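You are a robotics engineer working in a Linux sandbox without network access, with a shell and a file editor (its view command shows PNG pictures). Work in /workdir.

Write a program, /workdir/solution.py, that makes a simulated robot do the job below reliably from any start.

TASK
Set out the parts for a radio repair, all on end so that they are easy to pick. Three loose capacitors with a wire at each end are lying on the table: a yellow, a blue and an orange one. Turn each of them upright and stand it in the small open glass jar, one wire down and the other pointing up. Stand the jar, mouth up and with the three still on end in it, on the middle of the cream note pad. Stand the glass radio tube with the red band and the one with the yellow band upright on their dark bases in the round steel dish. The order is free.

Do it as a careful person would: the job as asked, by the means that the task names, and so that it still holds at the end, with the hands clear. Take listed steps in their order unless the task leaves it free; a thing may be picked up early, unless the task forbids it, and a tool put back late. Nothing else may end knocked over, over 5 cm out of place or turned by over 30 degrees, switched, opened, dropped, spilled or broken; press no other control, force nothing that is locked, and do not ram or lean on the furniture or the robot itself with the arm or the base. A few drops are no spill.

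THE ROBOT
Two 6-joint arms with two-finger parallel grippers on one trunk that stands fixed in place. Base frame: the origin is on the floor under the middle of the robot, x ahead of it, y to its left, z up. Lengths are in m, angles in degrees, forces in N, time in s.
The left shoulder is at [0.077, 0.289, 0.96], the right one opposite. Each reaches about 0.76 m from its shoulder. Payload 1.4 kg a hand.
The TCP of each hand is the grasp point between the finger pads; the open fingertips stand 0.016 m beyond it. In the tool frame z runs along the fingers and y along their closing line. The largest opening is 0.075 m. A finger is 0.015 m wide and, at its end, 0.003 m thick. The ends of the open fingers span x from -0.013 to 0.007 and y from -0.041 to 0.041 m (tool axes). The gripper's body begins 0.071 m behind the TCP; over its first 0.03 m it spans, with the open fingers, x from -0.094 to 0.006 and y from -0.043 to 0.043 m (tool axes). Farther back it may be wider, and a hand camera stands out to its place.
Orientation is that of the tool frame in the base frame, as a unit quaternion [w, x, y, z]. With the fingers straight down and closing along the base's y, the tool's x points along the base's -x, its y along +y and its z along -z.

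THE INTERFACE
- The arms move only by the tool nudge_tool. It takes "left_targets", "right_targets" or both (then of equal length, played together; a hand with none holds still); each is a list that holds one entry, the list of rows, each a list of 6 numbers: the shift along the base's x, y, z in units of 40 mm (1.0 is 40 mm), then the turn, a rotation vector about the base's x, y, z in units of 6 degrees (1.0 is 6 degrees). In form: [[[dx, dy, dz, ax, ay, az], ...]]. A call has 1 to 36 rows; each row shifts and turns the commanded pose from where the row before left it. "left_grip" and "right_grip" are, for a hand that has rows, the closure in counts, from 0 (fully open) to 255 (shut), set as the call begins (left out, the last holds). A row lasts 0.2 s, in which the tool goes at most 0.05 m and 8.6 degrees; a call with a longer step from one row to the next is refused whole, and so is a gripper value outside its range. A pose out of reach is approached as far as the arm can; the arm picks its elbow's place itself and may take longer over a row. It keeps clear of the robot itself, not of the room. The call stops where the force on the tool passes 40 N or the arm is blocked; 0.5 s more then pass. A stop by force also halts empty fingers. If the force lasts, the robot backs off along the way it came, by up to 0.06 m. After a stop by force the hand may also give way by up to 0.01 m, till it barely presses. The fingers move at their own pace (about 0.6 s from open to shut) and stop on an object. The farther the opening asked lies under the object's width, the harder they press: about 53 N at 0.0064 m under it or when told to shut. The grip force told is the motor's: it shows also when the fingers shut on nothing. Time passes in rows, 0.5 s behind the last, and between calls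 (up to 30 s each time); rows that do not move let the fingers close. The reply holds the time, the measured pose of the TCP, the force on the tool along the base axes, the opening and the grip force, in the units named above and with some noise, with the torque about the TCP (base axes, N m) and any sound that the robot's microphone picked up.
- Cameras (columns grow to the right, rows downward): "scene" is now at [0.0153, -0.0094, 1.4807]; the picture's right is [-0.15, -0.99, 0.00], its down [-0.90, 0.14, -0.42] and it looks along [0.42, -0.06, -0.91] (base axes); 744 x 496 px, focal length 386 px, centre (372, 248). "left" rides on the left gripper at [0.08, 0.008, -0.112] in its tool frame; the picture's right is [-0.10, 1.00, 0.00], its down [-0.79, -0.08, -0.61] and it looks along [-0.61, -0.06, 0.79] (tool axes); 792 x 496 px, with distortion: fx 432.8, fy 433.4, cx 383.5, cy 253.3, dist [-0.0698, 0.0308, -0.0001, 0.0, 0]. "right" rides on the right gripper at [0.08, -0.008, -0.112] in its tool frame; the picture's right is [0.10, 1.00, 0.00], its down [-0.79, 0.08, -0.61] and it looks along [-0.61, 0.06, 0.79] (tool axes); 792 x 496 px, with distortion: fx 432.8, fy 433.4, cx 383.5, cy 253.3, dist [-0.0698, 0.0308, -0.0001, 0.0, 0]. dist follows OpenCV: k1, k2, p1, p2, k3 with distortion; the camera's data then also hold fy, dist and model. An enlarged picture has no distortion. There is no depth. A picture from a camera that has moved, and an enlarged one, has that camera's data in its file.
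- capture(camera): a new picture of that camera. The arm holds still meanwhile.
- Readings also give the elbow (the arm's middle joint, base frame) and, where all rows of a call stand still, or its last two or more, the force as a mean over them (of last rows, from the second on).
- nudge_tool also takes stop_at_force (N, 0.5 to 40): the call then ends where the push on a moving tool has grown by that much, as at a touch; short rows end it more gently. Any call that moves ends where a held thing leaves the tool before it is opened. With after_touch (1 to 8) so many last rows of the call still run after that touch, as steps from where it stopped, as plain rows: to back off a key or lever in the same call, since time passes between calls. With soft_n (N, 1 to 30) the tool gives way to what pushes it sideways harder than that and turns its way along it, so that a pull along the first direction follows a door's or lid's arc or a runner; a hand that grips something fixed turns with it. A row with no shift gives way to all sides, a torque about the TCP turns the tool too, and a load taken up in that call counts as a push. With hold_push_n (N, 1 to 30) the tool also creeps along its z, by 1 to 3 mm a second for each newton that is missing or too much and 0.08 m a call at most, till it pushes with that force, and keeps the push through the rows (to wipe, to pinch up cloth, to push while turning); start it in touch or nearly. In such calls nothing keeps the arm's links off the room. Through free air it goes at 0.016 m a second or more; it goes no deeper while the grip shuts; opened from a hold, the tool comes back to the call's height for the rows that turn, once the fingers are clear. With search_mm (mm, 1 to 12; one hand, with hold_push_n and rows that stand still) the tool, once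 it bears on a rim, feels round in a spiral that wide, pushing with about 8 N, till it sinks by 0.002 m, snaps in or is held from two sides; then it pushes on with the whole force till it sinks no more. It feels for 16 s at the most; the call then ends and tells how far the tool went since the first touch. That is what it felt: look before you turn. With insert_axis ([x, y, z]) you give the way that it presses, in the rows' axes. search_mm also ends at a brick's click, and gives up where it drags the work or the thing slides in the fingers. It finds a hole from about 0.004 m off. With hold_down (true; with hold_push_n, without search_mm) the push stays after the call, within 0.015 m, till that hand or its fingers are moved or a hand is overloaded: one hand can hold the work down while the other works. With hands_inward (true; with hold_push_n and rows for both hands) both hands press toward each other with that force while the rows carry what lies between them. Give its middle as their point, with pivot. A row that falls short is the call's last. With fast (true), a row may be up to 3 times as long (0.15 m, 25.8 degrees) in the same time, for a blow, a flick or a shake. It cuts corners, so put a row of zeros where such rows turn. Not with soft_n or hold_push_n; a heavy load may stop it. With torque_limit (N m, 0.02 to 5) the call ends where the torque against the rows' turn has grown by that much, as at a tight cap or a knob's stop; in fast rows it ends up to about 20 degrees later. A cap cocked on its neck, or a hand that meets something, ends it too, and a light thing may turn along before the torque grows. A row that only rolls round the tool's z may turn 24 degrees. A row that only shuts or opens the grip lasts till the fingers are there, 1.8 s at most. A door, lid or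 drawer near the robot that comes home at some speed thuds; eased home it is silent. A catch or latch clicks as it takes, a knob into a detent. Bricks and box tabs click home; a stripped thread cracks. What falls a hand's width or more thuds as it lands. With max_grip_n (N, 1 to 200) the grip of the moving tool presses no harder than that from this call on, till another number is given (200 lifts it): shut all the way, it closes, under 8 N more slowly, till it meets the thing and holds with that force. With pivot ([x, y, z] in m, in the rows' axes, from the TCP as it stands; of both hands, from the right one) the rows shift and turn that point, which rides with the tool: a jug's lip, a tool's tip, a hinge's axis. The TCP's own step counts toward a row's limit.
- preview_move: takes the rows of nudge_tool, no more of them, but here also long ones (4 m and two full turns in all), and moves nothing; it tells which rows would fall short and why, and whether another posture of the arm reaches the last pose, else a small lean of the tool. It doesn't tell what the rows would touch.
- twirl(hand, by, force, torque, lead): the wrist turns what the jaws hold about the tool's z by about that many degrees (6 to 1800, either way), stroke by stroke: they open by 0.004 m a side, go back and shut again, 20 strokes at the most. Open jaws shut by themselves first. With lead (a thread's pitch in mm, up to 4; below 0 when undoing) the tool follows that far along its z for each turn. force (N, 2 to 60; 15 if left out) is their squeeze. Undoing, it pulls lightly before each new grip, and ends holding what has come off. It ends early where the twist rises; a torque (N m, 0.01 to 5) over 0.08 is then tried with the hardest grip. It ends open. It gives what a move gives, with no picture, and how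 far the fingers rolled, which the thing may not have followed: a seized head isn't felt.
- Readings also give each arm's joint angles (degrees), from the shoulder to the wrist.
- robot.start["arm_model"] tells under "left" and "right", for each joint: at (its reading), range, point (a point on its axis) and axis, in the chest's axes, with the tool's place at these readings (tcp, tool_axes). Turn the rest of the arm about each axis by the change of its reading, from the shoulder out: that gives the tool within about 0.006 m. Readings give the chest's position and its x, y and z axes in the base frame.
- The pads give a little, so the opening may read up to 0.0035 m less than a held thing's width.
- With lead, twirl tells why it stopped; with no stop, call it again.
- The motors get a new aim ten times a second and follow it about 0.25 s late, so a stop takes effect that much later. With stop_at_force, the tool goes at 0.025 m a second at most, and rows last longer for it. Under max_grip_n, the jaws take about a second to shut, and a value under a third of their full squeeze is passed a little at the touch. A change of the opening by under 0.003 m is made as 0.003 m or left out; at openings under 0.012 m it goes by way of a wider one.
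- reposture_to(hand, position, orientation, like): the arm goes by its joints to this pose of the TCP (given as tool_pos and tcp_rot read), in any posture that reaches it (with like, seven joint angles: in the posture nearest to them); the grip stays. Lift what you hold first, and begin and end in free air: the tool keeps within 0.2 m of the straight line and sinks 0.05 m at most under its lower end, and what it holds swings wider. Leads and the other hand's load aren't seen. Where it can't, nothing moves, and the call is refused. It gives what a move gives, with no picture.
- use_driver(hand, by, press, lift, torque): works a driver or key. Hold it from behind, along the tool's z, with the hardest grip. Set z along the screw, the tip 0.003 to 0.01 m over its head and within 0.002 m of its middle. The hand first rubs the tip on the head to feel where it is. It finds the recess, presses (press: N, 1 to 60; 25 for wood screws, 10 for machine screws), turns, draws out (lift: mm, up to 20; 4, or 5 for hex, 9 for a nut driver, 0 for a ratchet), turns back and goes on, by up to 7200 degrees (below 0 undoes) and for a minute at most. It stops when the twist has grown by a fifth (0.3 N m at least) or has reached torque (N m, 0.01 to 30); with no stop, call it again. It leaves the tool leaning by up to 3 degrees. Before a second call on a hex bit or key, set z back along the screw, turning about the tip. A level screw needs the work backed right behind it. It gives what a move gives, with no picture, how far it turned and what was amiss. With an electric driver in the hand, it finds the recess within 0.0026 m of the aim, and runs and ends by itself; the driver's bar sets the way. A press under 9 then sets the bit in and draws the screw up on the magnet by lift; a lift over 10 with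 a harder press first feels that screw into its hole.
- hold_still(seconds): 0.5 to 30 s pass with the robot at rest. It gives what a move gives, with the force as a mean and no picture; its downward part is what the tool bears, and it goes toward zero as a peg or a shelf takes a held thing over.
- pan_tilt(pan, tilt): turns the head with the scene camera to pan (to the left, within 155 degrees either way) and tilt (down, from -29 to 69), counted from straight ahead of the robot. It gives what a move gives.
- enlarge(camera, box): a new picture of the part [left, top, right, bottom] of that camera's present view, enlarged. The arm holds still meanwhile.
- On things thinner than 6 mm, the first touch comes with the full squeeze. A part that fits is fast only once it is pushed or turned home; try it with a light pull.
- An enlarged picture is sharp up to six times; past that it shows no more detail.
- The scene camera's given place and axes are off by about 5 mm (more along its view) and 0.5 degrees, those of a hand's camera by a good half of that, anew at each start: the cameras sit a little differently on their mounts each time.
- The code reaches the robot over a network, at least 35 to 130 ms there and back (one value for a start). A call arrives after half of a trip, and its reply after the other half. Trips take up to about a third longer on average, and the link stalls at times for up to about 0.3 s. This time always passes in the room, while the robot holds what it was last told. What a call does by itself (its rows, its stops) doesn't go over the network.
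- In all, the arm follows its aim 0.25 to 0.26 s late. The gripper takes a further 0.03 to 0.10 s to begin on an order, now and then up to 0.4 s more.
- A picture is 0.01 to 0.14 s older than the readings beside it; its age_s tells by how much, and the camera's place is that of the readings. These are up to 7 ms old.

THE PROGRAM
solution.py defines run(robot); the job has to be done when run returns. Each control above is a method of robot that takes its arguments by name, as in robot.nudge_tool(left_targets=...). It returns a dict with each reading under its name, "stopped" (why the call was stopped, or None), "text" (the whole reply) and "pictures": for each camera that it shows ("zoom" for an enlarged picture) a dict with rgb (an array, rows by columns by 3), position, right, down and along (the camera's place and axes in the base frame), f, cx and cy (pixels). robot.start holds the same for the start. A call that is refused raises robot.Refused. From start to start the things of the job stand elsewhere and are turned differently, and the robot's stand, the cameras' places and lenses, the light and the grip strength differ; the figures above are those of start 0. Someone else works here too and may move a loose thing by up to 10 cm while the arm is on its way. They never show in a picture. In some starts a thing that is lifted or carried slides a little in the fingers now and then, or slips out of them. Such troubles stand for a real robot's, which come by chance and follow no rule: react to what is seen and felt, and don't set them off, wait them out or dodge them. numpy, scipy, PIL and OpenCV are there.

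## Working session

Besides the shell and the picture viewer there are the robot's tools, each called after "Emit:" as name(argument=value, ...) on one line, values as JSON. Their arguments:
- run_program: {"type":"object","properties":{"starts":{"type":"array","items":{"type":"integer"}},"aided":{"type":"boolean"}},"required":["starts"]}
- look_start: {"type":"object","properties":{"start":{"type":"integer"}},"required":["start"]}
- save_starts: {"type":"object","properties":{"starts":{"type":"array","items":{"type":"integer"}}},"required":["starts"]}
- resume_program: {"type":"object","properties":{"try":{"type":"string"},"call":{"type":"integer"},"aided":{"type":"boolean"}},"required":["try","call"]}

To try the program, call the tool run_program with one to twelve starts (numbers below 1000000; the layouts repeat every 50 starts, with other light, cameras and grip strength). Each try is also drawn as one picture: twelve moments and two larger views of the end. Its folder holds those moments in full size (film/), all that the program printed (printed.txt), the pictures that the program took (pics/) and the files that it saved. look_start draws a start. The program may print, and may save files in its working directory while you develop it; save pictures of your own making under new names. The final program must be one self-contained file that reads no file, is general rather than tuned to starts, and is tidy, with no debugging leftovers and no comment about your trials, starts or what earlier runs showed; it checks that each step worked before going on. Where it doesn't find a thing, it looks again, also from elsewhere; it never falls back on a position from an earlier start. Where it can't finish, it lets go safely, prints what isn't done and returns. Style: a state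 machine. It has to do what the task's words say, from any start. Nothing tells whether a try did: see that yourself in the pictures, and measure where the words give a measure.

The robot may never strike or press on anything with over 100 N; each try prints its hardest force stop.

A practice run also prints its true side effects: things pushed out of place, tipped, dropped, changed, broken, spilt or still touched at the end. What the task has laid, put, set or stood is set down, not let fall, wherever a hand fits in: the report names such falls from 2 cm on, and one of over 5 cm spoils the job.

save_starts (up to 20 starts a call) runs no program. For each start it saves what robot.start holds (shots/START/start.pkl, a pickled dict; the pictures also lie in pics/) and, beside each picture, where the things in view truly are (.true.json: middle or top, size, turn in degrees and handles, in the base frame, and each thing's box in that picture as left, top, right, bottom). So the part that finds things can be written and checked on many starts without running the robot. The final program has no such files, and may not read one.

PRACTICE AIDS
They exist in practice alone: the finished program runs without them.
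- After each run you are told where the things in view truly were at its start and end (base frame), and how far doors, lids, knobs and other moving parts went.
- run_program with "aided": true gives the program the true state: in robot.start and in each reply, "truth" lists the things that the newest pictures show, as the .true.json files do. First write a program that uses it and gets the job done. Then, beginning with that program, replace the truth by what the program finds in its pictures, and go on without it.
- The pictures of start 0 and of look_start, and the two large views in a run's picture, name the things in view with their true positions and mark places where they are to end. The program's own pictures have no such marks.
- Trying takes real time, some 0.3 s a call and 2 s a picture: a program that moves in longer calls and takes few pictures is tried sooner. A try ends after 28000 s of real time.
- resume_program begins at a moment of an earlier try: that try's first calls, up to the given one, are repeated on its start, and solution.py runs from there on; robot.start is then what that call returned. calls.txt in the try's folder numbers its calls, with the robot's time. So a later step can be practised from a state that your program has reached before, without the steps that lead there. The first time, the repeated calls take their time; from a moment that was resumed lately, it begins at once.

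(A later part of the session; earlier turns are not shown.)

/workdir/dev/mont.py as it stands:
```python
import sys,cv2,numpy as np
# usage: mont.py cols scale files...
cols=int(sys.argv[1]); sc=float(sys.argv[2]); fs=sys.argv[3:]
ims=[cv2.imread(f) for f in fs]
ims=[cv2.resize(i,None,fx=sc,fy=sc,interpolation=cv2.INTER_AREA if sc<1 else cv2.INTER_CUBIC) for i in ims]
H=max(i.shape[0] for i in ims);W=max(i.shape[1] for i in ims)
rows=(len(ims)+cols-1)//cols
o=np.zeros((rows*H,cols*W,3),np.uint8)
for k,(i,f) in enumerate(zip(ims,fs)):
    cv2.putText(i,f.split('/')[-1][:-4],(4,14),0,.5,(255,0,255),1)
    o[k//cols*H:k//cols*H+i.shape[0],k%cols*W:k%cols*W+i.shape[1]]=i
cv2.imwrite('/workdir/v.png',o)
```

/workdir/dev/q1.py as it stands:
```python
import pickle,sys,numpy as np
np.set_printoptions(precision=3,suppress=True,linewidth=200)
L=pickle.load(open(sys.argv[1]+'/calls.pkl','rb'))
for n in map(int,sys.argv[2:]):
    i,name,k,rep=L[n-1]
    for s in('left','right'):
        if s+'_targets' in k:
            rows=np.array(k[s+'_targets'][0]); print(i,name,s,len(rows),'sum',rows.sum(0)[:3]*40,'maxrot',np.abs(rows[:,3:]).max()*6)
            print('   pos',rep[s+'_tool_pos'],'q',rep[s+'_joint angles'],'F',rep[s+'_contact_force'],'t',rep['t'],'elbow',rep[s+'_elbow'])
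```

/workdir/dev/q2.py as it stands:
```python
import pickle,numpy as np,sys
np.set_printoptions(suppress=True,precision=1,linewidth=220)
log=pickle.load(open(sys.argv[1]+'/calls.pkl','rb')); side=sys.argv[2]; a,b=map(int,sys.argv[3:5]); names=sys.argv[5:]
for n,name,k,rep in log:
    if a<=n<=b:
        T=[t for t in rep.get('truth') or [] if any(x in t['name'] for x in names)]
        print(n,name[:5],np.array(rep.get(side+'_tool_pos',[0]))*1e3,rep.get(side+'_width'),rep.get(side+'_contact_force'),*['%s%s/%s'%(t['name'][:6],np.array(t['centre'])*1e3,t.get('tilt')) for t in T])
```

```bash
cd /workdir; cat src/h_plan.py
```

```text
# ---------------------------------------------------------------- planning

# Where along its axis a thing is gripped, and how much wider than it the fingers stand.
GRIP_AT = {"capacitor": 9.5 * MM, "tube": 45 * MM, "jar": 27 * MM}
GAPE = {"capacitor": 18 * MM, "tube": 30 * MM, "jar": 26 * MM}
RELEASE_GAPE = {"capacitor": 6 * MM, "tube": 16 * MM, "jar": 20 * MM}
TIGHT_GAPE = 12 * MM

# A capacitor's distance from the jar's rim on its way in, and when it is let go.
RIM_GAPS = (5.5 * MM, 3.5 * MM)
LAST_RIM_GAP = 2 * MM

OVER_ALL = TABLE + 125 * MM
OVER_JAR = 72 * MM
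BACK = 45 * MM
FAR = 30 * MM


def hand_corners(width):
    return np.vstack([on_finger(FINGER, side, width) for side in (-1, 1)] + [HAND_BODY])


def lowest(pose, points):
    return pose.apply(points)[:, 2].min()


def hand_clearance(pose, width, cloud):
    """How far the gripper is from the nearest point of a cloud, up to FAR."""
    local = pose.inverse().apply(cloud)
    local = local[(np.abs(local - [0, 0, -0.1]) < [0.105 + FAR, 0.062 + FAR, 0.116 + FAR]).all(axis=1)]
    if not len(local):
        return FAR
    beside = np.column_stack([local[:, 0], np.abs(local[:, 1]) - width / 2, local[:, 2]])
    return min(FAR, FINGER_SOLID.distance(beside).min(), *(solid.distance(local).min() for solid in HAND_SOLIDS))


def thing_clearance(thing, pose, cloud):
    local = pose.inverse().apply(cloud[np.linalg.norm(cloud - pose.p, axis=1) < 0.1 + FAR])
    local = local[np.hypot(local[:, 0], local[:, 1]) < thing.width / 2 + FAR]
    return min(FAR, thing.distance(local).min()) if len(local) else FAR


def backed(pose, distance):
    return pose.shifted(-pose.axis * distance)


@dataclass(frozen=True)
class Grasp:
    """A way to take a thing. On a lying one the heading counts from the way its axis points."""
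    side: str
    thing: Thing
    heading: float
    tilt: float
    lean: float = 0.0
    lying: bool = False
    tight: bool = False

    @property
    def opening(self):
        return min(OPEN, self.thing.width + (TIGHT_GAPE if self.tight else GAPE[self.thing.kind]))

    def is_like(self, other):
        return ((self.side, self.thing) == (other.side, other.thing)
                and abs(wrap(self.heading - other.heading)) < 20 * DEG)

    def held_pose(self, pose):
        """The thing's pose, a capacitor's axis pointing to the end that is to go up."""
        if self.thing.kind == "capacitor" and np.cos(self.heading) > 0:
            return Pose(pose.p, pose.R @ np.diag([1.0, -1.0, -1.0]))
        return pose

    def tool_pose(self, pose):
        spot = self.held_pose(pose).apply(UP * GRIP_AT[self.thing.kind])
        if not self.lying:
            return Pose(spot, hand_axes(self.heading, self.tilt, self.lean))
        axes = hand_axes(heading_of(pose.axis) + self.heading, self.tilt, self.lean)
        depth = min(self.thing.width / 2, 12 * MM)
        tool = Pose(spot - axes @ [2 * MM, 0, 12 * MM], axes)
        tips = np.vstack([on_finger(FINGER[:4], side, self.thing.width) for side in (-1, 1)])
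        return tool.shifted(UP * (spot[2] - depth - lowest(tool, tips)))

    def in_hand(self, tool, pose):
        """Where the thing comes to lie in the tool frame when the fingers close on it."""
        held = tool.inverse() @ self.held_pose(pose)
        axis = unit(held.axis * [1, 0, 1])
        spot = held.apply(UP * GRIP_AT[self.thing.kind]) * [1, 0, 1]
        return Pose(spot - axis * GRIP_AT[self.thing.kind], axes_along(axis, (0, 1, 0)))


@dataclass(frozen=True)
class Placing:
    """Where the tool lets a thing go, and from how far along which way it comes down."""
    tool: Pose
    rise: float
    score: float
    base: Thing
    way: np.ndarray


class Planner:
    """Chooses grasps, places and paths that the arms can reach and that keep clear of all else."""

    def __init__(self, bench):
        self.bench, self.world = bench, bench.world
        self.failed_grasps, self.blocked_ways = [], []

    def cloud(self, near=None, without=()):
        parts = [self.bench.cloud(thing) for thing in self.bench.on_bench() if thing not in without]
        cloud = np.vstack([self.bench.clutter] + parts)
        return cloud if near is None else cloud[flat_distance(cloud, near) < 0.3]

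    def bearing(self, side, place):
        return heading_of(place - self.bench.chains[side].points[0])

    def room(self, side, *poses):
        """How far from their limits the joints stay in these poses; below zero out of reach."""
        least = np.inf
        for pose in poses:
            q = self.world.joints_for(side, pose)
            least = min(least, -1.0 if q is None else self.bench.chains[side].room(q))
            if least < 0:
                break
        return least

    # -- grasps

    def _grasp_choices(self, side, thing, any_way):
        """Grasps, each with a cost for how far it is from the best way to hold the thing."""
        pose = self.bench.pose(thing)
        if self.bench.is_upright(thing):
            for off, tilt in itertools.product(range(-90, 91, 15), (20, 30, 40, 48, 56)):
                yield (Grasp(side, thing, self.bearing(side, pose.p) + off * DEG, tilt * DEG),
                       abs(tilt - 32) / 60 + abs(off) / 300)
            return
        ends = (0, 180) if thing.kind == "capacitor" or any_way else (180,)
        tilts = (0, 15, 30, 45) if any_way else (35, 40, 46)
        skews = (0, -15, 15, -28, 28) if any_way else (0, -12, 12)
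        leans, tights = (0, -8, 8, -16, 16), (False, True) if any_way else (False,)
        for end, tilt, skew, lean, tight in itertools.product(ends, tilts, skews, leans, tights):
            yield (Grasp(side, thing, (end + skew) * DEG, tilt * DEG, lean * DEG, lying=True, tight=tight),
                   abs(tilt - 40) / 100 + abs(skew) / 30 + (lean / 15) ** 2 + tight)

    def grasps(self, side, thing, any_way=False):
        """The grasps that can be made, with their scores, the best first."""
        pose = self.bench.pose(thing)
        others, own = self.cloud(pose.p, [thing, self.bench.pad]), self.bench.cloud(thing)
        rated = []
        for grasp, cost in self._grasp_choices(side, thing, any_way):
            tool = grasp.tool_pose(pose)
            sweep = [tool, backed(tool, BACK / 2), backed(tool, BACK), tool.shifted(UP * 30 * MM)]
            room = self.room(side, *sweep)
            if room < 2 * DEG or lowest(tool, HAND_SOLIDS[-1].points) < TABLE + 12 * MM:
                continue
            clear = min(hand_clearance(spot, grasp.opening, others) for spot in sweep)
            cost += 0.5 * sum(grasp.is_like(other) for other in self.failed_grasps)
            if clear > 2 * MM and hand_clearance(tool, grasp.opening, own) > 0:
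                rated.append((min(clear / (12 * MM), 1.2) + min(room / (30 * DEG), 0.5) - cost, grasp))
        return sorted(rated, key=lambda pair: -pair[0])

    # -- places

    def _spun(self, side, held, place, axis, spins):
        """The reachable tool poses that bring the held thing's origin and axis there."""
        axes, from_thing = axes_along(axis, UP if abs(axis[2]) < 0.7 else (1, 0, 0)), held.inverse()
        for spin in spins:
            tool = Pose(place, axes @ turn(UP * spin * DEG)) @ from_thing
            if tool.axis[2] < -0.3:
                room = self.room(side, tool)
                if room > DEG:
                    yield tool, min(room / (30 * DEG), 0.5)

    def _set_down(self, side, thing, held, spots, base=None, rise=20 * MM):
        """The best way to set a thing down at one of the spots: (origin, axis, cost)."""
        cloud = self.cloud(spots[0][0] if base else None, [thing, self.bench.pad] + self.bench.riders(thing))
        opening, best = min(OPEN, thing.width + RELEASE_GAPE[thing.kind]), None
        for place, axis, cost in spots:
            near = cloud[flat_distance(cloud, place) < 0.3]
            spins = range(0, 360, 15) if abs(axis[2]) > 0.7 else (90, 270)
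            for tool, ease in self._spun(side, held, place, axis, spins):
                sweep = [tool, tool.shifted(UP * rise / 2), tool.shifted(UP * rise), backed(tool, BACK)]
                if self.room(side, *sweep[2:]) < 0 or lowest(tool, HAND_BODY) < TABLE + 10 * MM:
                    continue
                clear = min(thing_clearance(thing, tool @ held, near),
                            *(hand_clearance(spot, opening, near) for spot in sweep))
                score = (min(clear / (12 * MM), 1.2) + ease - cost
                         - 0.1 * abs(wrap(heading_of(tool.axis) - self.bearing(side, place))))
                if clear > 3 * MM and (best is None or score > best.score):
                    best = Placing(tool, rise, score, base, UP)
        return best

    def on_pad(self, side, thing, held):
        middle = self.bench.pose(self.bench.pad).apply(UP * PAD_SIZE[2])
        return self._set_down(side, thing, held, [(middle, UP, 0.0)], self.bench.pad)

    def in_dish(self, side, thing, held):
        middle = self.bench.pose(self.bench.dish).p + UP * DISH_FLOOR[0]
        outward = self.bearing(side, middle)
        spots = [(middle + level(outward + off * DEG) * 27 * MM, UP, abs(off) / 400)
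                 for off in range(-180, 180, 30)]
        return self._set_down(side, thing, held, spots, self.bench.dish, rise=45 * MM)

    def _ways_into_jar(self, side, thing, held, azimuths):
        """Placings with the capacitor leaning to the rim and as low as the hand fits, by azimuth."""
        jar = self.bench.jar
        place, glass = self.bench.pose(jar), self.bench.cloud(jar)
        around = self.cloud(place.p, [thing, jar, self.bench.pad] + self.bench.riders(jar))
        opening = thing.width + RELEASE_GAPE[thing.kind]
        for (index, azimuth), gap in itertools.product(enumerate(azimuths), RIM_GAPS):
            slot = leaning(thing, place, azimuth, gap=gap)
            for tool, ease in self._spun(side, held, slot.p, slot.axis, range(0, 360, 15)):
                at_rim = tool.shifted(level(azimuth) * (gap - LAST_RIM_GAP))
                drops = list(itertools.dropwhile(
                    lambda drop: hand_clearance(at_rim.shifted(slot.axis * drop), opening, glass) < 4 * MM,
                    np.arange(2, 15, 2) * MM))
                if not drops or self.room(side, tool.shifted(slot.axis * OVER_JAR)) < 0:
                    continue
                low = tool.shifted(slot.axis * drops[0])
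                clear = min(hand_clearance(low, opening, around),
                            lowest(low, hand_corners(opening)) - TABLE - 6 * MM)
                if clear <= 4 * MM:
                    continue
                failures = sum(abs(wrap(azimuth - heading_of(way.way))) < 30 * DEG
                               and angle_between(tool.axis, way.tool.axis) < 30 * DEG for way in self.blocked_ways)
                for drop in drops:
                    score = min(clear / (12 * MM), 1.0) + ease - drop / (9 * MM) - failures
                    raised = tool.shifted(slot.axis * drop)
                    yield index, gap, Placing(raised, OVER_JAR - drop, score, jar, slot.axis)

    def in_jar(self, side, thing, held):
        """The way in that keeps best clear of those that are in, and leaves room for those to come."""
        bench, azimuths = self.bench, np.arange(0, 360, 20) * DEG
        ways = list(self._ways_into_jar(side, thing, held, azimuths))
        if not ways:
            return None
        slots, rim_gaps, placings = zip(*ways)
        slots = np.array(slots)
        to_thing = [(placing.tool @ held).inverse() for placing in placings]
        shifts, turns = np.array([pose.p for pose in to_thing]), np.array([pose.R.T for pose in to_thing])
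        fingers = [held.inverse().apply(on_finger(FINGER, sign, thing.width + MM)) for sign in (-1, 1)]
        swept = [Convex(np.vstack([points, points + UP * OVER_JAR])) for points in fingers]
        body, jar = thing.body.points, bench.pose(bench.jar)

        def scores(cloud):
            local = cloud[cloud[:, 2] > jar.p[2] + 28 * MM] @ turns + shifts[:, None]
            girth = np.interp(local[..., 2], body[:, 2].min() - [6 * MM, 0.0], [0.0, thing.width / 2])
            gaps = np.min([flat_distance(local, 0) - girth] + [solid.distance(local) for solid in swept], axis=0)
            gaps = np.minimum(gaps.min(axis=1, initial=FAR), rim_gaps)
            return [placing.score for placing in placings] + gaps / (2 * MM)

        inmates = bench.riders(bench.jar)
        now = scores(np.vstack([np.zeros((0, 3))] + [bench.cloud(other) for other in inmates]))
        later = np.full(len(azimuths), now.max())
        if len(inmates) < 2:
            beside = np.array([np.minimum(now, scores(leaning(thing, jar, azimuth).apply(thing.surface)))
                               for azimuth in azimuths])
            later = beside.max(axis=1)
            if not inmates:
                last = np.minimum(beside[:, None], beside[None]).max(axis=2)
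                later = np.minimum(beside, last[:, slots]).max(axis=1)
            later = (np.roll(later, 1) + later + np.roll(later, -1)) / 3
        best = np.argmax(np.minimum(now, later[slots]) + 0.5 * (now + later[slots]))
        return replace(placings[best], score=now[best])

    def at_goal(self, side, thing, held):
        return {"capacitor": self.in_jar, "tube": self.in_dish, "jar": self.on_pad}[thing.kind](side, thing, held)

    def can_finish(self, side, thing, held):
        if thing.kind == "capacitor":
            return any(self._ways_into_jar(side, thing, held, np.arange(0, 360, 90) * DEG))
        return self.at_goal(side, thing, held) is not None

    def goal_of(self, thing):
        return {"capacitor": self.bench.jar, "tube": self.bench.dish, "jar": self.bench.pad}[thing.kind]

    def finisher(self, thing):
        """The arm that stands nearer to where the thing is to go."""
        return "left" if self.bench.pose(self.goal_of(thing)).p[1] > 0 else "right"

    def on_free_spot(self, side, thing, held):
        """A free place on the bench from which the finishing arm can take the thing well."""
        finisher = self.finisher(thing)
        shoulder = self.bench.chains[finisher].points[0]
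        rows, columns = np.nonzero(self.bench.room[::15, ::15] > 45 * MM)
        places = on_map(15 * rows, 15 * columns)
        known = np.vstack([self.bench.cloud(other) for other in self.bench.on_bench() if other is not thing])
        space = cKDTree(known[:, :2]).query(places[:, :2])[0]
        costs = (np.abs(flat_distance(places, shoulder) - 0.42) / 0.1 - np.minimum(space, 0.1) / 0.05
                 + np.maximum(flat_distance(places, self.bench.chains[side].points[0]) - 0.45, 0) / 0.1)
        costs[(space < 45 * MM) | (flat_distance(places, shoulder) > 0.56)] = np.inf
        spots = []
        for index in np.argsort(costs)[:60:4]:
            place, cost = places[index], costs[index] + 2
            if np.isinf(cost) or self.bench.floor(place):
                continue
            outward = self.bearing(finisher, place)
            if thing.kind != "capacitor":
                spots.append((place, UP, cost))
            if thing.kind == "capacitor" or abs(held.axis[2]) < 0.75:
                for off in range(-180, 180, 30):
                    askew = min(abs(off), 180 - abs(off)) if thing.kind == "capacitor" else 100 + 2 * abs(off)
                    spots.append((place + UP * thing.width / 2, -level(outward + off * DEG), cost + askew / 100))
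        return self._set_down(side, thing, held, spots) if spots else None

    def _detour(self, thing, least):
        """The best grasp, of those that score over `least`, by which to bring a thing to a free spot."""
        pose, kinds = self.bench.pose(thing), {}
        for side in SIDES:
            for score, grasp in self.grasps(side, thing, any_way=True):
                if score > least:
                    kinds.setdefault((side, grasp.tilt, np.cos(grasp.heading) > 0), (score, grasp))
        rated = []
        for score, grasp in kinds.values():
            placing = self.on_free_spot(grasp.side, thing, grasp.in_hand(grasp.tool_pose(pose), pose))
            if placing:
                rated.append((2 * score + placing.score, grasp))
        return max(rated, key=lambda pair: pair[0], default=(None, None))[1]

    def choose_grasp(self, thing):
        """A grasp, or None, and whether it brings the thing to its goal or only to a better place."""
        pose, finisher = self.bench.pose(thing), self.finisher(thing)
        top, direct = -np.inf, None
        for side in sorted(SIDES, key=lambda side: side != finisher):
            tried = set()
            for score, grasp in self.grasps(side, thing):
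                if score > top and grasp.tilt not in tried:
                    tried.add(grasp.tilt)
                    if self.can_finish(side, thing, grasp.in_hand(grasp.tool_pose(pose), pose)):
                        top, direct = score, grasp
            if top > 0.6:
                return direct, True
        detour = self._detour(thing, top + 0.5)
        return (detour, False) if detour else (direct, True)

    # -- paths

    def vantage(self, side, choices):
        """A pose over all things from which the hand's camera sees a place: the first choice in reach."""
        for place, heading, tilt, lean in choices:
            axes = hand_axes(heading, tilt, lean)
            tool = Pose(place + axes[:, 0] * 25 * MM, axes)
            tool = backed(tool, (OVER_ALL - lowest(tool, hand_corners(OPEN))) / -tool.axis[2] + MM)
            if self.room(side, tool) > 2 * DEG and tool.p[0] > 0.2:
                return tool
        return None

    def beside(self, side, hover):
        """A pose near a hover from which the fingers do not hide what stands under the hover."""
        for lift, way in itertools.product((40 * MM, 15 * MM), (-hover.R[:, 0], hover.R[:, 1], -hover.R[:, 1])):
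            pose = hover.shifted(level(heading_of(way)) * 70 * MM + UP * lift)
            if self.room(side, pose) > 0:
                return pose
        return hover

    def climb(self, side, q):
        """Postures that lift the tool by steps: straight up, drawn in, or else by the shoulder alone."""
        chain, path = self.bench.chains[side], [q]
        for _ in range(20):
            pose, least = self.world.tool(side, Posture(path[-1])), min(chain.room(path[-1]), 0.0)
            inward = -level(self.bearing(side, pose.p))
            steps = (self.world.joints_for(side, pose.shifted((UP + inward * pull) * 15 * MM))
                     for pull in (0.0, 0.5, 1.0))
            path.append(next((q for q in steps if q is not None and chain.room(q) >= least),
                             path[-1] + np.eye(6)[1] * chain.signs[1] * 2 * DEG))
        return path

    def _crossings(self, side, first, last):
        """The ways between two postures that the arm can go: straight, and by its joints."""
        chain = self.bench.chains[side]
        start, end = (self.world.tool(side, Posture(q)) for q in (first, last))
        straight = [self.world.joints_for(side, spot) for spot in start.line_to(end, 15 * MM, 5 * DEG)]
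        swung = list(np.linspace(first, last, 2 + int(np.abs(last - first).max() / (3 * DEG)))[1:])
        least = min(chain.room(first), chain.room(last), 0.0) - 2 * DEG
        return [path for path in (straight, swung) if all(q is not None and chain.room(q) > least for q in path)]

    def path(self, arm, goal, high=False):
        """Joint angles to a pose: up, across and down, as low as is clear, or over all things."""
        side = arm.side
        thing = next((thing for thing in self.bench.things if thing.holder == side), None)
        cloud = self.cloud(without=[self.bench.pad])
        corners = hand_corners(arm.width)

        def pose_at(q):
            return self.world.tool(side, Posture(q))

        def clearance(pose):
            gaps = [hand_clearance(pose, arm.width, cloud), lowest(pose, corners) - TABLE]
            if thing:
                held = pose @ self.world.pose(thing)
                gaps += [thing_clearance(thing, held, cloud), lowest(held, thing.surface) - TABLE]
            return min(gaps)

        def is_clear(path, margin, floor=0.0):
            return all(clearance(pose) > margin and lowest(pose, corners) > floor for pose in map(pose_at, path))

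        end = self.world.joints_for(side, goal)
        if end is None:
            raise Setback(f"the {side} arm cannot reach that far")
        climbs = [self.climb(side, q) for q in (arm.q, end)]
        heights = [np.array([pose_at(q).p[2] for q in climb]) for climb in climbs]
        at_ends = min(clearance(arm.pose), clearance(goal), 12 * MM) - 2 * MM
        for height in min(heights[0][0], heights[1][0]) + np.arange(-5 * MM, 0.3, 15 * MM):
            up, down = (climb[:1 + np.count_nonzero(levels < height)] for climb, levels in zip(climbs, heights))
            if not is_clear(down, at_ends):
                break
            short = np.linalg.norm(pose_at(down[-1]).p - pose_at(up[-1]).p) < 0.15
            for across in self._crossings(side, up[-1], down[-1]):
                if is_clear(across, at_ends if short else 12 * MM, (OVER_ALL - 5 * MM) * high):
                    return up[1:] + across + down[-2::-1]
        raise Setback(f"no clear path for the {side} arm")
```

```bash
cd /workdir; cat src/i_job.py
```

```text
# ---------------------------------------------------------------- the job

class Job:
    """The state machine. Each state is a method that returns the next state, or None at the end.

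    prepare -> survey -> calibrate -> survey -> choose -> approach -> take -> grip -> carry
    -> set_down or insert -> release -> survey -> choose -> ... -> finish

    A survey that misses a thing leads to search. A failure in any state leads to recover, and
    from there to withdraw (the hand is empty), or to look_anew or put_back (it holds the thing).
    """

    PARKED = np.array([0.24, 0.5, 1.0])
    ASIDE = np.array([0.42, 0.55, 0.92])
    HEAD = {"pan": 0, "tilt": 57}
    TRIAL_VIEWS = [(0, 10, 0), (60, 25, 0), (115, -40, 0), (0, 0, 15), (-60, 25, 0), (-115, -40, 0)]
    GRIP_FORCE = {"capacitor": 20, "tube": 20, "jar": 25}
    MOST_TRIES, MOST_SEARCHES, MOST_SETBACKS = 6, 4, 30

    def __init__(self, robot):
        self.robot = robot
        self.bench = Bench(robot)
        self.world = self.bench.world
        self.planner = Planner(self.bench)
        self.arms = {side: Arm(robot, side, self.bench.chains[side], self.world) for side in SIDES}
        self.tries = {thing: 0 for thing in self.bench.things}
        self.calibrations = self.searches = self.setbacks = self.failed_placings = 0
        self.calibrated = self.direct = False
        self.arm = self.thing = self.grasp = self.taken_at = self.held_width = self.placing = self.target = None

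    def run(self):
        state = self.prepare
        while state:
            try:
                state = state()
            except Exception as failure:
                print(f"Setback: {failure}.")
                self.setbacks += 1
                state = self.recover if self.setbacks < self.MOST_SETBACKS + 5 else self.finish

    # -- what the states share

    def travel(self, arm, goal, step=FAST, high=False):
        arm.follow(self.planner.path(arm, goal, high), step)

    def park(self, arm):
        sign = SIDES[arm.side]
        pose = Pose(self.PARKED * [1, sign, 1], hand_axes(40 * DEG * sign))
        if np.linalg.norm(arm.pose.p - pose.p) > 0.05:
            self.arm = arm
            self.travel(arm, pose, high=True)

    def lift(self):
        if self.arm and self.arm.pose.p[2] < self.PARKED[2]:
            self.arm.follow(self.planner.climb(self.arm.side, self.arm.q)[1:4], CAREFUL)

    def expect(self, *things, glimpses=()):
        """Takes a picture with the working hand, which must show the things where they should be.

        The `glimpses` may be out of sight, but they must not be seen to be gone.
        """
        found, missed = self.bench.look(self.arm, things + glimpses)
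        for thing in things + glimpses:
            if thing in missed or thing in things and thing not in found:
                raise Setback(f"the {thing.name} is not seen where it should be")

    def is_done(self, thing):
        bench, goal = self.bench, self.planner.goal_of(thing)
        if thing not in bench.on_bench() or goal.frame is None:
            return False
        if thing.kind == "capacitor":
            return bench.in_jar(thing)
        reach = 12 * MM if thing.kind == "jar" else 46 * MM
        return bench.pose(thing).axis[2] > 0.95 and flat_distance(bench.pose(thing).p, bench.pose(goal).p) < reach

    def undone(self):
        bench = self.bench
        order = bench.tubes + [bench.jar] + sorted(bench.capacitors, key=lambda thing: -thing.width)
        return [thing for thing in order if not self.is_done(thing)]

    def plan_placing(self):
        """Chooses where the held thing goes; the target is kept relative to what it is put on."""
        bench, planner, side, thing = self.bench, self.planner, self.arm.side, self.thing
        self.placing = planner.at_goal(side, thing, bench.pose(thing)) if self.direct else None
        self.placing = self.placing or planner.on_free_spot(side, thing, bench.pose(thing))
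        if self.placing is None:
            raise Setback(f"there is no way to set the {thing.name} down")
        self.target = (self.placing.tool @ bench.pose(thing)).shifted(-self.anchor())

    def anchor(self):
        return self.bench.pose(self.placing.base).p if self.placing.base else np.zeros(3)

    def aim(self, above=0.0):
        """The tool pose that holds the thing so far above its target, by the newest estimates."""
        target = self.target.shifted(self.anchor() + self.placing.way * above)
        return target @ self.bench.pose(self.thing).inverse()

    # -- looking

    def prepare(self):
        self.robot.pan_tilt(**self.HEAD)
        return self.survey

    def survey(self):
        self.thing = None
        for arm in self.arms.values():
            self.park(arm)
        changed = self.bench.survey()
        self.planner.failed_grasps = [grasp for grasp in self.planner.failed_grasps if grasp.thing not in changed]
        if not self.calibrated:
            self.calibrated = self.calibrations > (1 if changed else 0)
            if not self.calibrated:
                return self.calibrate
        if self.bench.lost() and self.searches < self.MOST_SEARCHES:
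            return self.search
        return self.choose

    def calibrate(self):
        """Each hand looks at the things from several sides, which shows the errors of its arm."""
        bench, planner = self.bench, self.planner
        self.calibrations += 1
        middle = np.mean([bench.pose(thing).p for thing in bench.on_bench()] + [(0.45, 0.0, TABLE)], axis=0)
        for side, arm in self.arms.items():
            self.arm = arm
            self.world.forget_arm(side)
            bearing = planner.bearing(side, middle + [0, 0.1 * SIDES[side], 0])
            places = [np.r_[arm.chain.points[0][:2], TABLE] + level(bearing) * reach
                      for reach in (0.42, 0.38, 0.34, 0.3)]
            for count, (off, tilt, lean) in enumerate(self.TRIAL_VIEWS):
                pose = planner.vantage(side, [(place, bearing + off * DEG, tilt * DEG, lean * DEG)
                                              for place in places])
                if pose is not None:
                    self.travel(arm, pose, high=True)
                    bench.look(arm, fingertips=count < 3)
            self.park(arm)
        return self.survey

    def search(self):
        """Looks for what the head camera does not find, with the hand cameras and from several places."""
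        bench, planner = self.bench, self.planner
        self.searches += 1
        places = [bench.pose(thing).p for thing in (bench.jar, bench.dish) if thing.frame is not None]
        places += [np.array([x, y, TABLE]) for y in (0.4, 0.15, -0.15, -0.4) for x in (0.38, 0.52)]
        for place in places:
            self.arm = arm = self.arms["left" if place[1] > 0 else "right"]
            heading = planner.bearing(arm.side, place) + (0, 60, -60, 30)[self.searches % 4] * DEG
            pose = planner.vantage(arm.side, [(place - level(heading) * back, heading, tilt * DEG, 0.0)
                                              for back in (0.0, 0.05) for tilt in (0, 15, 30)])
            if pose is None:
                continue
            for other in self.arms.values():
                if other is not arm:
                    self.park(other)
            arm.open_to(OPEN)
            self.travel(arm, pose, high=True)
            sighting = bench.hand_view(arm)
            sighting.match(bench.on_bench())
            bench.search(sighting, bench.lost())
            if not bench.lost():
                self.park(arm)
                return self.choose
        return self.survey

    def choose(self):
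        """Takes up the first thing that is not done; one that has failed often waits for the others."""
        bench = self.bench
        if self.setbacks >= self.MOST_SETBACKS:
            return self.finish
        for thing in sorted(self.undone(), key=lambda thing: self.tries[thing] // 3):
            if self.tries[thing] >= self.MOST_TRIES or {thing, self.planner.goal_of(thing)} & set(bench.lost()):
                continue
            self.grasp, self.direct = self.planner.choose_grasp(thing)
            if self.grasp:
                self.tries[thing] += 1
                self.thing, self.arm = thing, self.arms[self.grasp.side]
                return self.approach
        return self.finish

    # -- moving a thing

    def approach(self):
        arm, grasp, thing = self.arm, self.grasp, self.thing
        arm.open_to(grasp.opening)
        tool = grasp.tool_pose(self.bench.pose(thing))
        heading, bearing = heading_of(-tool.R[:, 0]), self.planner.bearing(arm.side, tool.p)
        vantage = self.planner.vantage(arm.side, [(tool.p, heading, grasp.tilt, grasp.lean)] + [
            (tool.p, way, tilt * DEG, 0.0) for way in (heading, bearing) for tilt in (15, 30, 45)])
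        if vantage is not None:
            self.travel(arm, vantage, high=True)
            self.expect(thing)
        self.travel(arm, backed(grasp.tool_pose(self.bench.pose(thing)), BACK), 1.5 * CAREFUL)
        self.expect(thing)
        return self.take

    def take(self):
        arm, grasp, thing = self.arm, self.grasp, self.thing

        def aim():
            return grasp.tool_pose(self.bench.pose(thing))

        arm.settle_at(backed(aim(), BACK), within=4 * MM)
        if grasp.lying:
            arm.line_to(aim().shifted(UP * 10 * MM), CAREFUL)
            self.expect(thing)
            arm.settle_at(aim().shifted(UP * 6 * MM), GENTLE)
            arm.touch_down(aim())
        else:
            arm.line_to(aim(), CAREFUL)
            self.expect(thing)
            arm.settle_at(aim(), GENTLE, within=2.5 * MM)
        return self.grip

    def grip(self):
        """Shuts the fingers; where a fingertip catches on the bench, once more a little higher."""
        arm, thing = self.arm, self.thing
        for higher in (False, True):
            if higher:
                arm.line_to(arm.pose.shifted(UP * 2 * MM), GENTLE)
            self.taken_at = arm.pose
            arm.grip(self.GRIP_FORCE[thing.kind])
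            if arm.width < thing.width + 3 * MM:
                break
        if not -5 * MM < arm.width - thing.width < 3 * MM:
            raise Setback(f"the fingers did not close on the {thing.name}")
        held = self.grasp.in_hand(self.taken_at, self.bench.pose(thing))
        for rider in self.bench.riders(thing):
            rider.frame = None
        self.world.put(thing, held, np.r_[MM, 0.5 * MM, MM, DEG, DEG, DEG], holder=arm.side)
        self.held_width, self.failed_placings, self.planner.blocked_ways = arm.width, 0, []
        arm.line_to(arm.pose.shifted(UP * 25 * MM), CAREFUL)
        self.expect(thing)
        return self.carry

    def carry(self):
        self.plan_placing()
        hover, base = self.aim(self.placing.rise), self.placing.base
        if base is self.bench.jar:
            hover = self.planner.beside(self.arm.side, hover)
        self.travel(self.arm, hover, 1.5 * CAREFUL)
        self.expect(self.thing, *filter(None, [base]))
        if base is not self.bench.jar:
            return self.set_down
        self.bench.look_into_jar(self.arm)
        return self.insert

    def set_down(self):
        arm, thing = self.arm, self.thing
        arm.settle_at(self.aim(self.placing.rise), within=4 * MM)
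        arm.line_to(self.aim(10 * MM), CAREFUL)
        self.expect(thing)
        arm.settle_at(self.aim(6 * MM), GENTLE, within=5 * MM)
        arm.touch_down(self.aim())
        if arm.pose.p[2] - self.aim().p[2] > (6 + self.failed_placings) * MM:
            raise Setback(f"the {thing.name} came down on something")
        return self.release

    def insert(self):
        """Lowers a capacitor into the jar along its own axis, in short steps."""
        arm, thing, bench = self.arm, self.thing, self.bench
        self.plan_placing()
        if self.placing.base is not bench.jar:
            return self.carry
        self.travel(arm, self.aim(self.placing.rise), CAREFUL)
        self.expect(thing, glimpses=(bench.pad,))
        arm.settle_at(self.aim(self.placing.rise - 4 * MM), GENTLE)
        for above, within in MM * np.array([(48, 5), (37, 5), (26, 5), (16, 5), (8, 5), (1.5, 3)]):
            arrived = arm.feel_to(self.aim(above), within)
            if not (arrived or above < 20 * MM and self.ease_past_rim(above, within)):
                self.planner.blocked_ways.append(self.placing)
                raise Setback(f"the {thing.name} met something on its way into the jar")
            if 10 * MM < above < 30 * MM:
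                self.expect(thing, glimpses=(bench.pad,))
        held, azimuth = self.aim() @ bench.pose(thing), heading_of(self.placing.way)
        slot = leaning(thing, bench.pose(bench.jar), azimuth, gap=LAST_RIM_GAP)
        to_rim = slot.p + slot.axis * (held.p[2] - slot.p[2]) - held.p
        arm.line_to(self.aim().shifted(level(azimuth) * np.clip(to_rim @ level(azimuth), 0, 6 * MM)), GENTLE)
        return self.release

    def ease_past_rim(self, above, within):
        """Lifts a capacitor's body off the jar's rim and lowers it nearer to the middle."""
        self.target = self.target.shifted(-level(heading_of(self.placing.way)) * 4 * MM)
        self.arm.line_to(self.aim(above + 14 * MM), GENTLE)
        self.arm.settle_at(self.aim(above + 12 * MM), GENTLE)
        return self.arm.feel_to(self.aim(above), within)

    def release(self):
        arm, thing, bench = self.arm, self.thing, self.bench
        pose = arm.pose @ bench.pose(thing)
        arm.open_to(min(OPEN, thing.width + RELEASE_GAPE[thing.kind]))
        if self.placing.base is not bench.jar:
            bench.rest(thing, bench.settled(thing, pose), 2 * MM)
            arm.line_to(backed(arm.pose, BACK), CAREFUL)
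            bench.look(arm)
            return self.survey
        bench.rest(thing, leaning(thing, bench.pose(bench.jar), heading_of(pose.axis)))
        arm.line_to(arm.pose.shifted(self.placing.way * 58 * MM), CAREFUL / 2)
        self.travel(arm, self.planner.beside(arm.side, arm.pose.shifted(-UP * 25 * MM)))
        bench.look_into_jar(arm)
        return self.survey

    # -- when something goes wrong

    def recover(self):
        thing = self.thing
        if thing is None:
            self.lift()
            return self.survey
        if not thing.holder:
            self.planner.failed_grasps.append(self.grasp)
            return self.withdraw
        self.arm.grip(self.GRIP_FORCE[thing.kind])
        if self.arm.width < thing.width / 3:
            thing.holder = thing.frame = None
            return self.withdraw
        if abs(self.arm.width - self.held_width) > 3 * MM:
            self.taken_at = None
            return self.put_back
        self.failed_placings += 1
        self.direct &= self.failed_placings < 4
        return self.look_anew if self.failed_placings < 6 and self.setbacks < self.MOST_SETBACKS else self.put_back

    def withdraw(self):
        """Frees the empty hand from whatever is between its fingers."""
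        arm, thing, self.thing = self.arm, self.thing, None
        if arm.width < self.grasp.opening - 5 * MM:
            arm.open_to(min(self.grasp.opening, max(arm.width, thing.width) + RELEASE_GAPE[thing.kind]))
        arm.line_to(backed(arm.pose, 15 * MM).shifted(UP * 25 * MM), CAREFUL)
        return self.survey

    def look_anew(self):
        """Carries the held thing aside, so that the head camera sees where it is to go."""
        arm, bench, sign = self.arm, self.bench, SIDES[self.arm.side]
        held = arm.pose @ bench.pose(self.thing)
        sunk = TABLE + OVER_JAR - lowest(held, self.thing.surface)
        if self.thing.kind == "capacitor" and held.axis[2] > 0.9 and sunk > 0:
            arm.line_to(arm.pose.shifted(held.axis * sunk), CAREFUL / 2)
        aside = Pose(self.ASIDE * [1, sign, 1], hand_axes(30 * DEG * sign, self.grasp.tilt))
        self.travel(arm, aside, 1.5 * CAREFUL)
        bench.survey(arms_away=False)
        self.direct &= self.planner.goal_of(self.thing).frame is not None
        return self.carry

    def put_back(self):
        """Lowers the held thing by feel where it was taken or, failing that, where the hand is."""
        arm, taken_at, self.taken_at = self.arm, self.taken_at, None
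        if taken_at:
            self.travel(arm, taken_at.shifted(UP * 25 * MM), 1.5 * CAREFUL)
        with suppress(Setback):
            arm.touch_down(arm.pose, reach=arm.pose.p[2] - TABLE + 15 * MM)
        self.thing.holder = self.thing.frame = None
        return self.withdraw

    def finish(self):
        for thing in self.undone():
            print(f"Not done: the {thing.name} is not in its place.")


def run(robot):
    Job(robot).run()
```

```bash
cd /workdir; python3 dev/q1.py runs/026_start60 83 84 86 88; python3 dev/q2.py runs/026_start60 left 79 92 jar; python3 dev/mont.py 2 0.8 runs/026_start60/ov/082_head.jpg runs/026_start60/ov/085_left.jpg runs/026_start60/ov/087_left.jpg runs/026_start60/ov/091_head.jpg
```

```text
83 nudge_tool left 5 sum [0. 0. 0.] maxrot 0.0
   pos [0.2366, 0.5081, 1.0038] q [-47.4, 7.2, 0.0, 91.1, 78.8, 91.3, -9.3] F [0.4, 0.8, 0.7] t 161.4 elbow [0.096, 0.339, 1.2221]
84 nudge_tool left 23 sum [ 246.962 -515.212  -97.178] maxrot 3.8339276754230514
   pos [0.4827, -0.0046, 0.9091] q [36.4, 25.3, 0.0, 102.6, 1.4, 92.0, -0.2] F [-4.9, 1.7, -0.5] t 166.7 elbow [0.167, 0.2209, 1.1991]
86 nudge_tool left 12 sum [107.595 -73.118 -84.878] maxrot 0.21086522133835434
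   pos [0.5922, -0.0816, 0.8315] q [36.1, 61.1, 0.0, 59.6, 7.3, 91.6, -0.6] F [-7.9, 5.7, 0.5] t 169.9 elbow [0.263, 0.152, 1.0869]
88 nudge_tool left 7 sum [-9.836  6.919 43.393] maxrot 0.43197765006286754
   pos [0.5819, -0.0739, 0.8585] q [36.1, 56.0, 0.0, 62.4, 10.5, 91.7, -0.6] F [5.8, -3.9, -1.5] t 172.1 elbow [0.253, 0.159, 1.108]Traceback (most recent call last):
  File "/workdir/dev/q2.py", line 7, in <module>
    print(n,name[:5],np.array(rep.get(side+'_tool_pos',[0]))*1e3,rep.get(side+'_width'),rep.get(side+'_contact_force'),*['%s%s/%s'%(t['name'][:6],np.array(t['centre'])*1e3,t.get('tilt')) for t in T])
                                                                                                                                                           ~^^^^^^^^^^
KeyError: 'centre'
```

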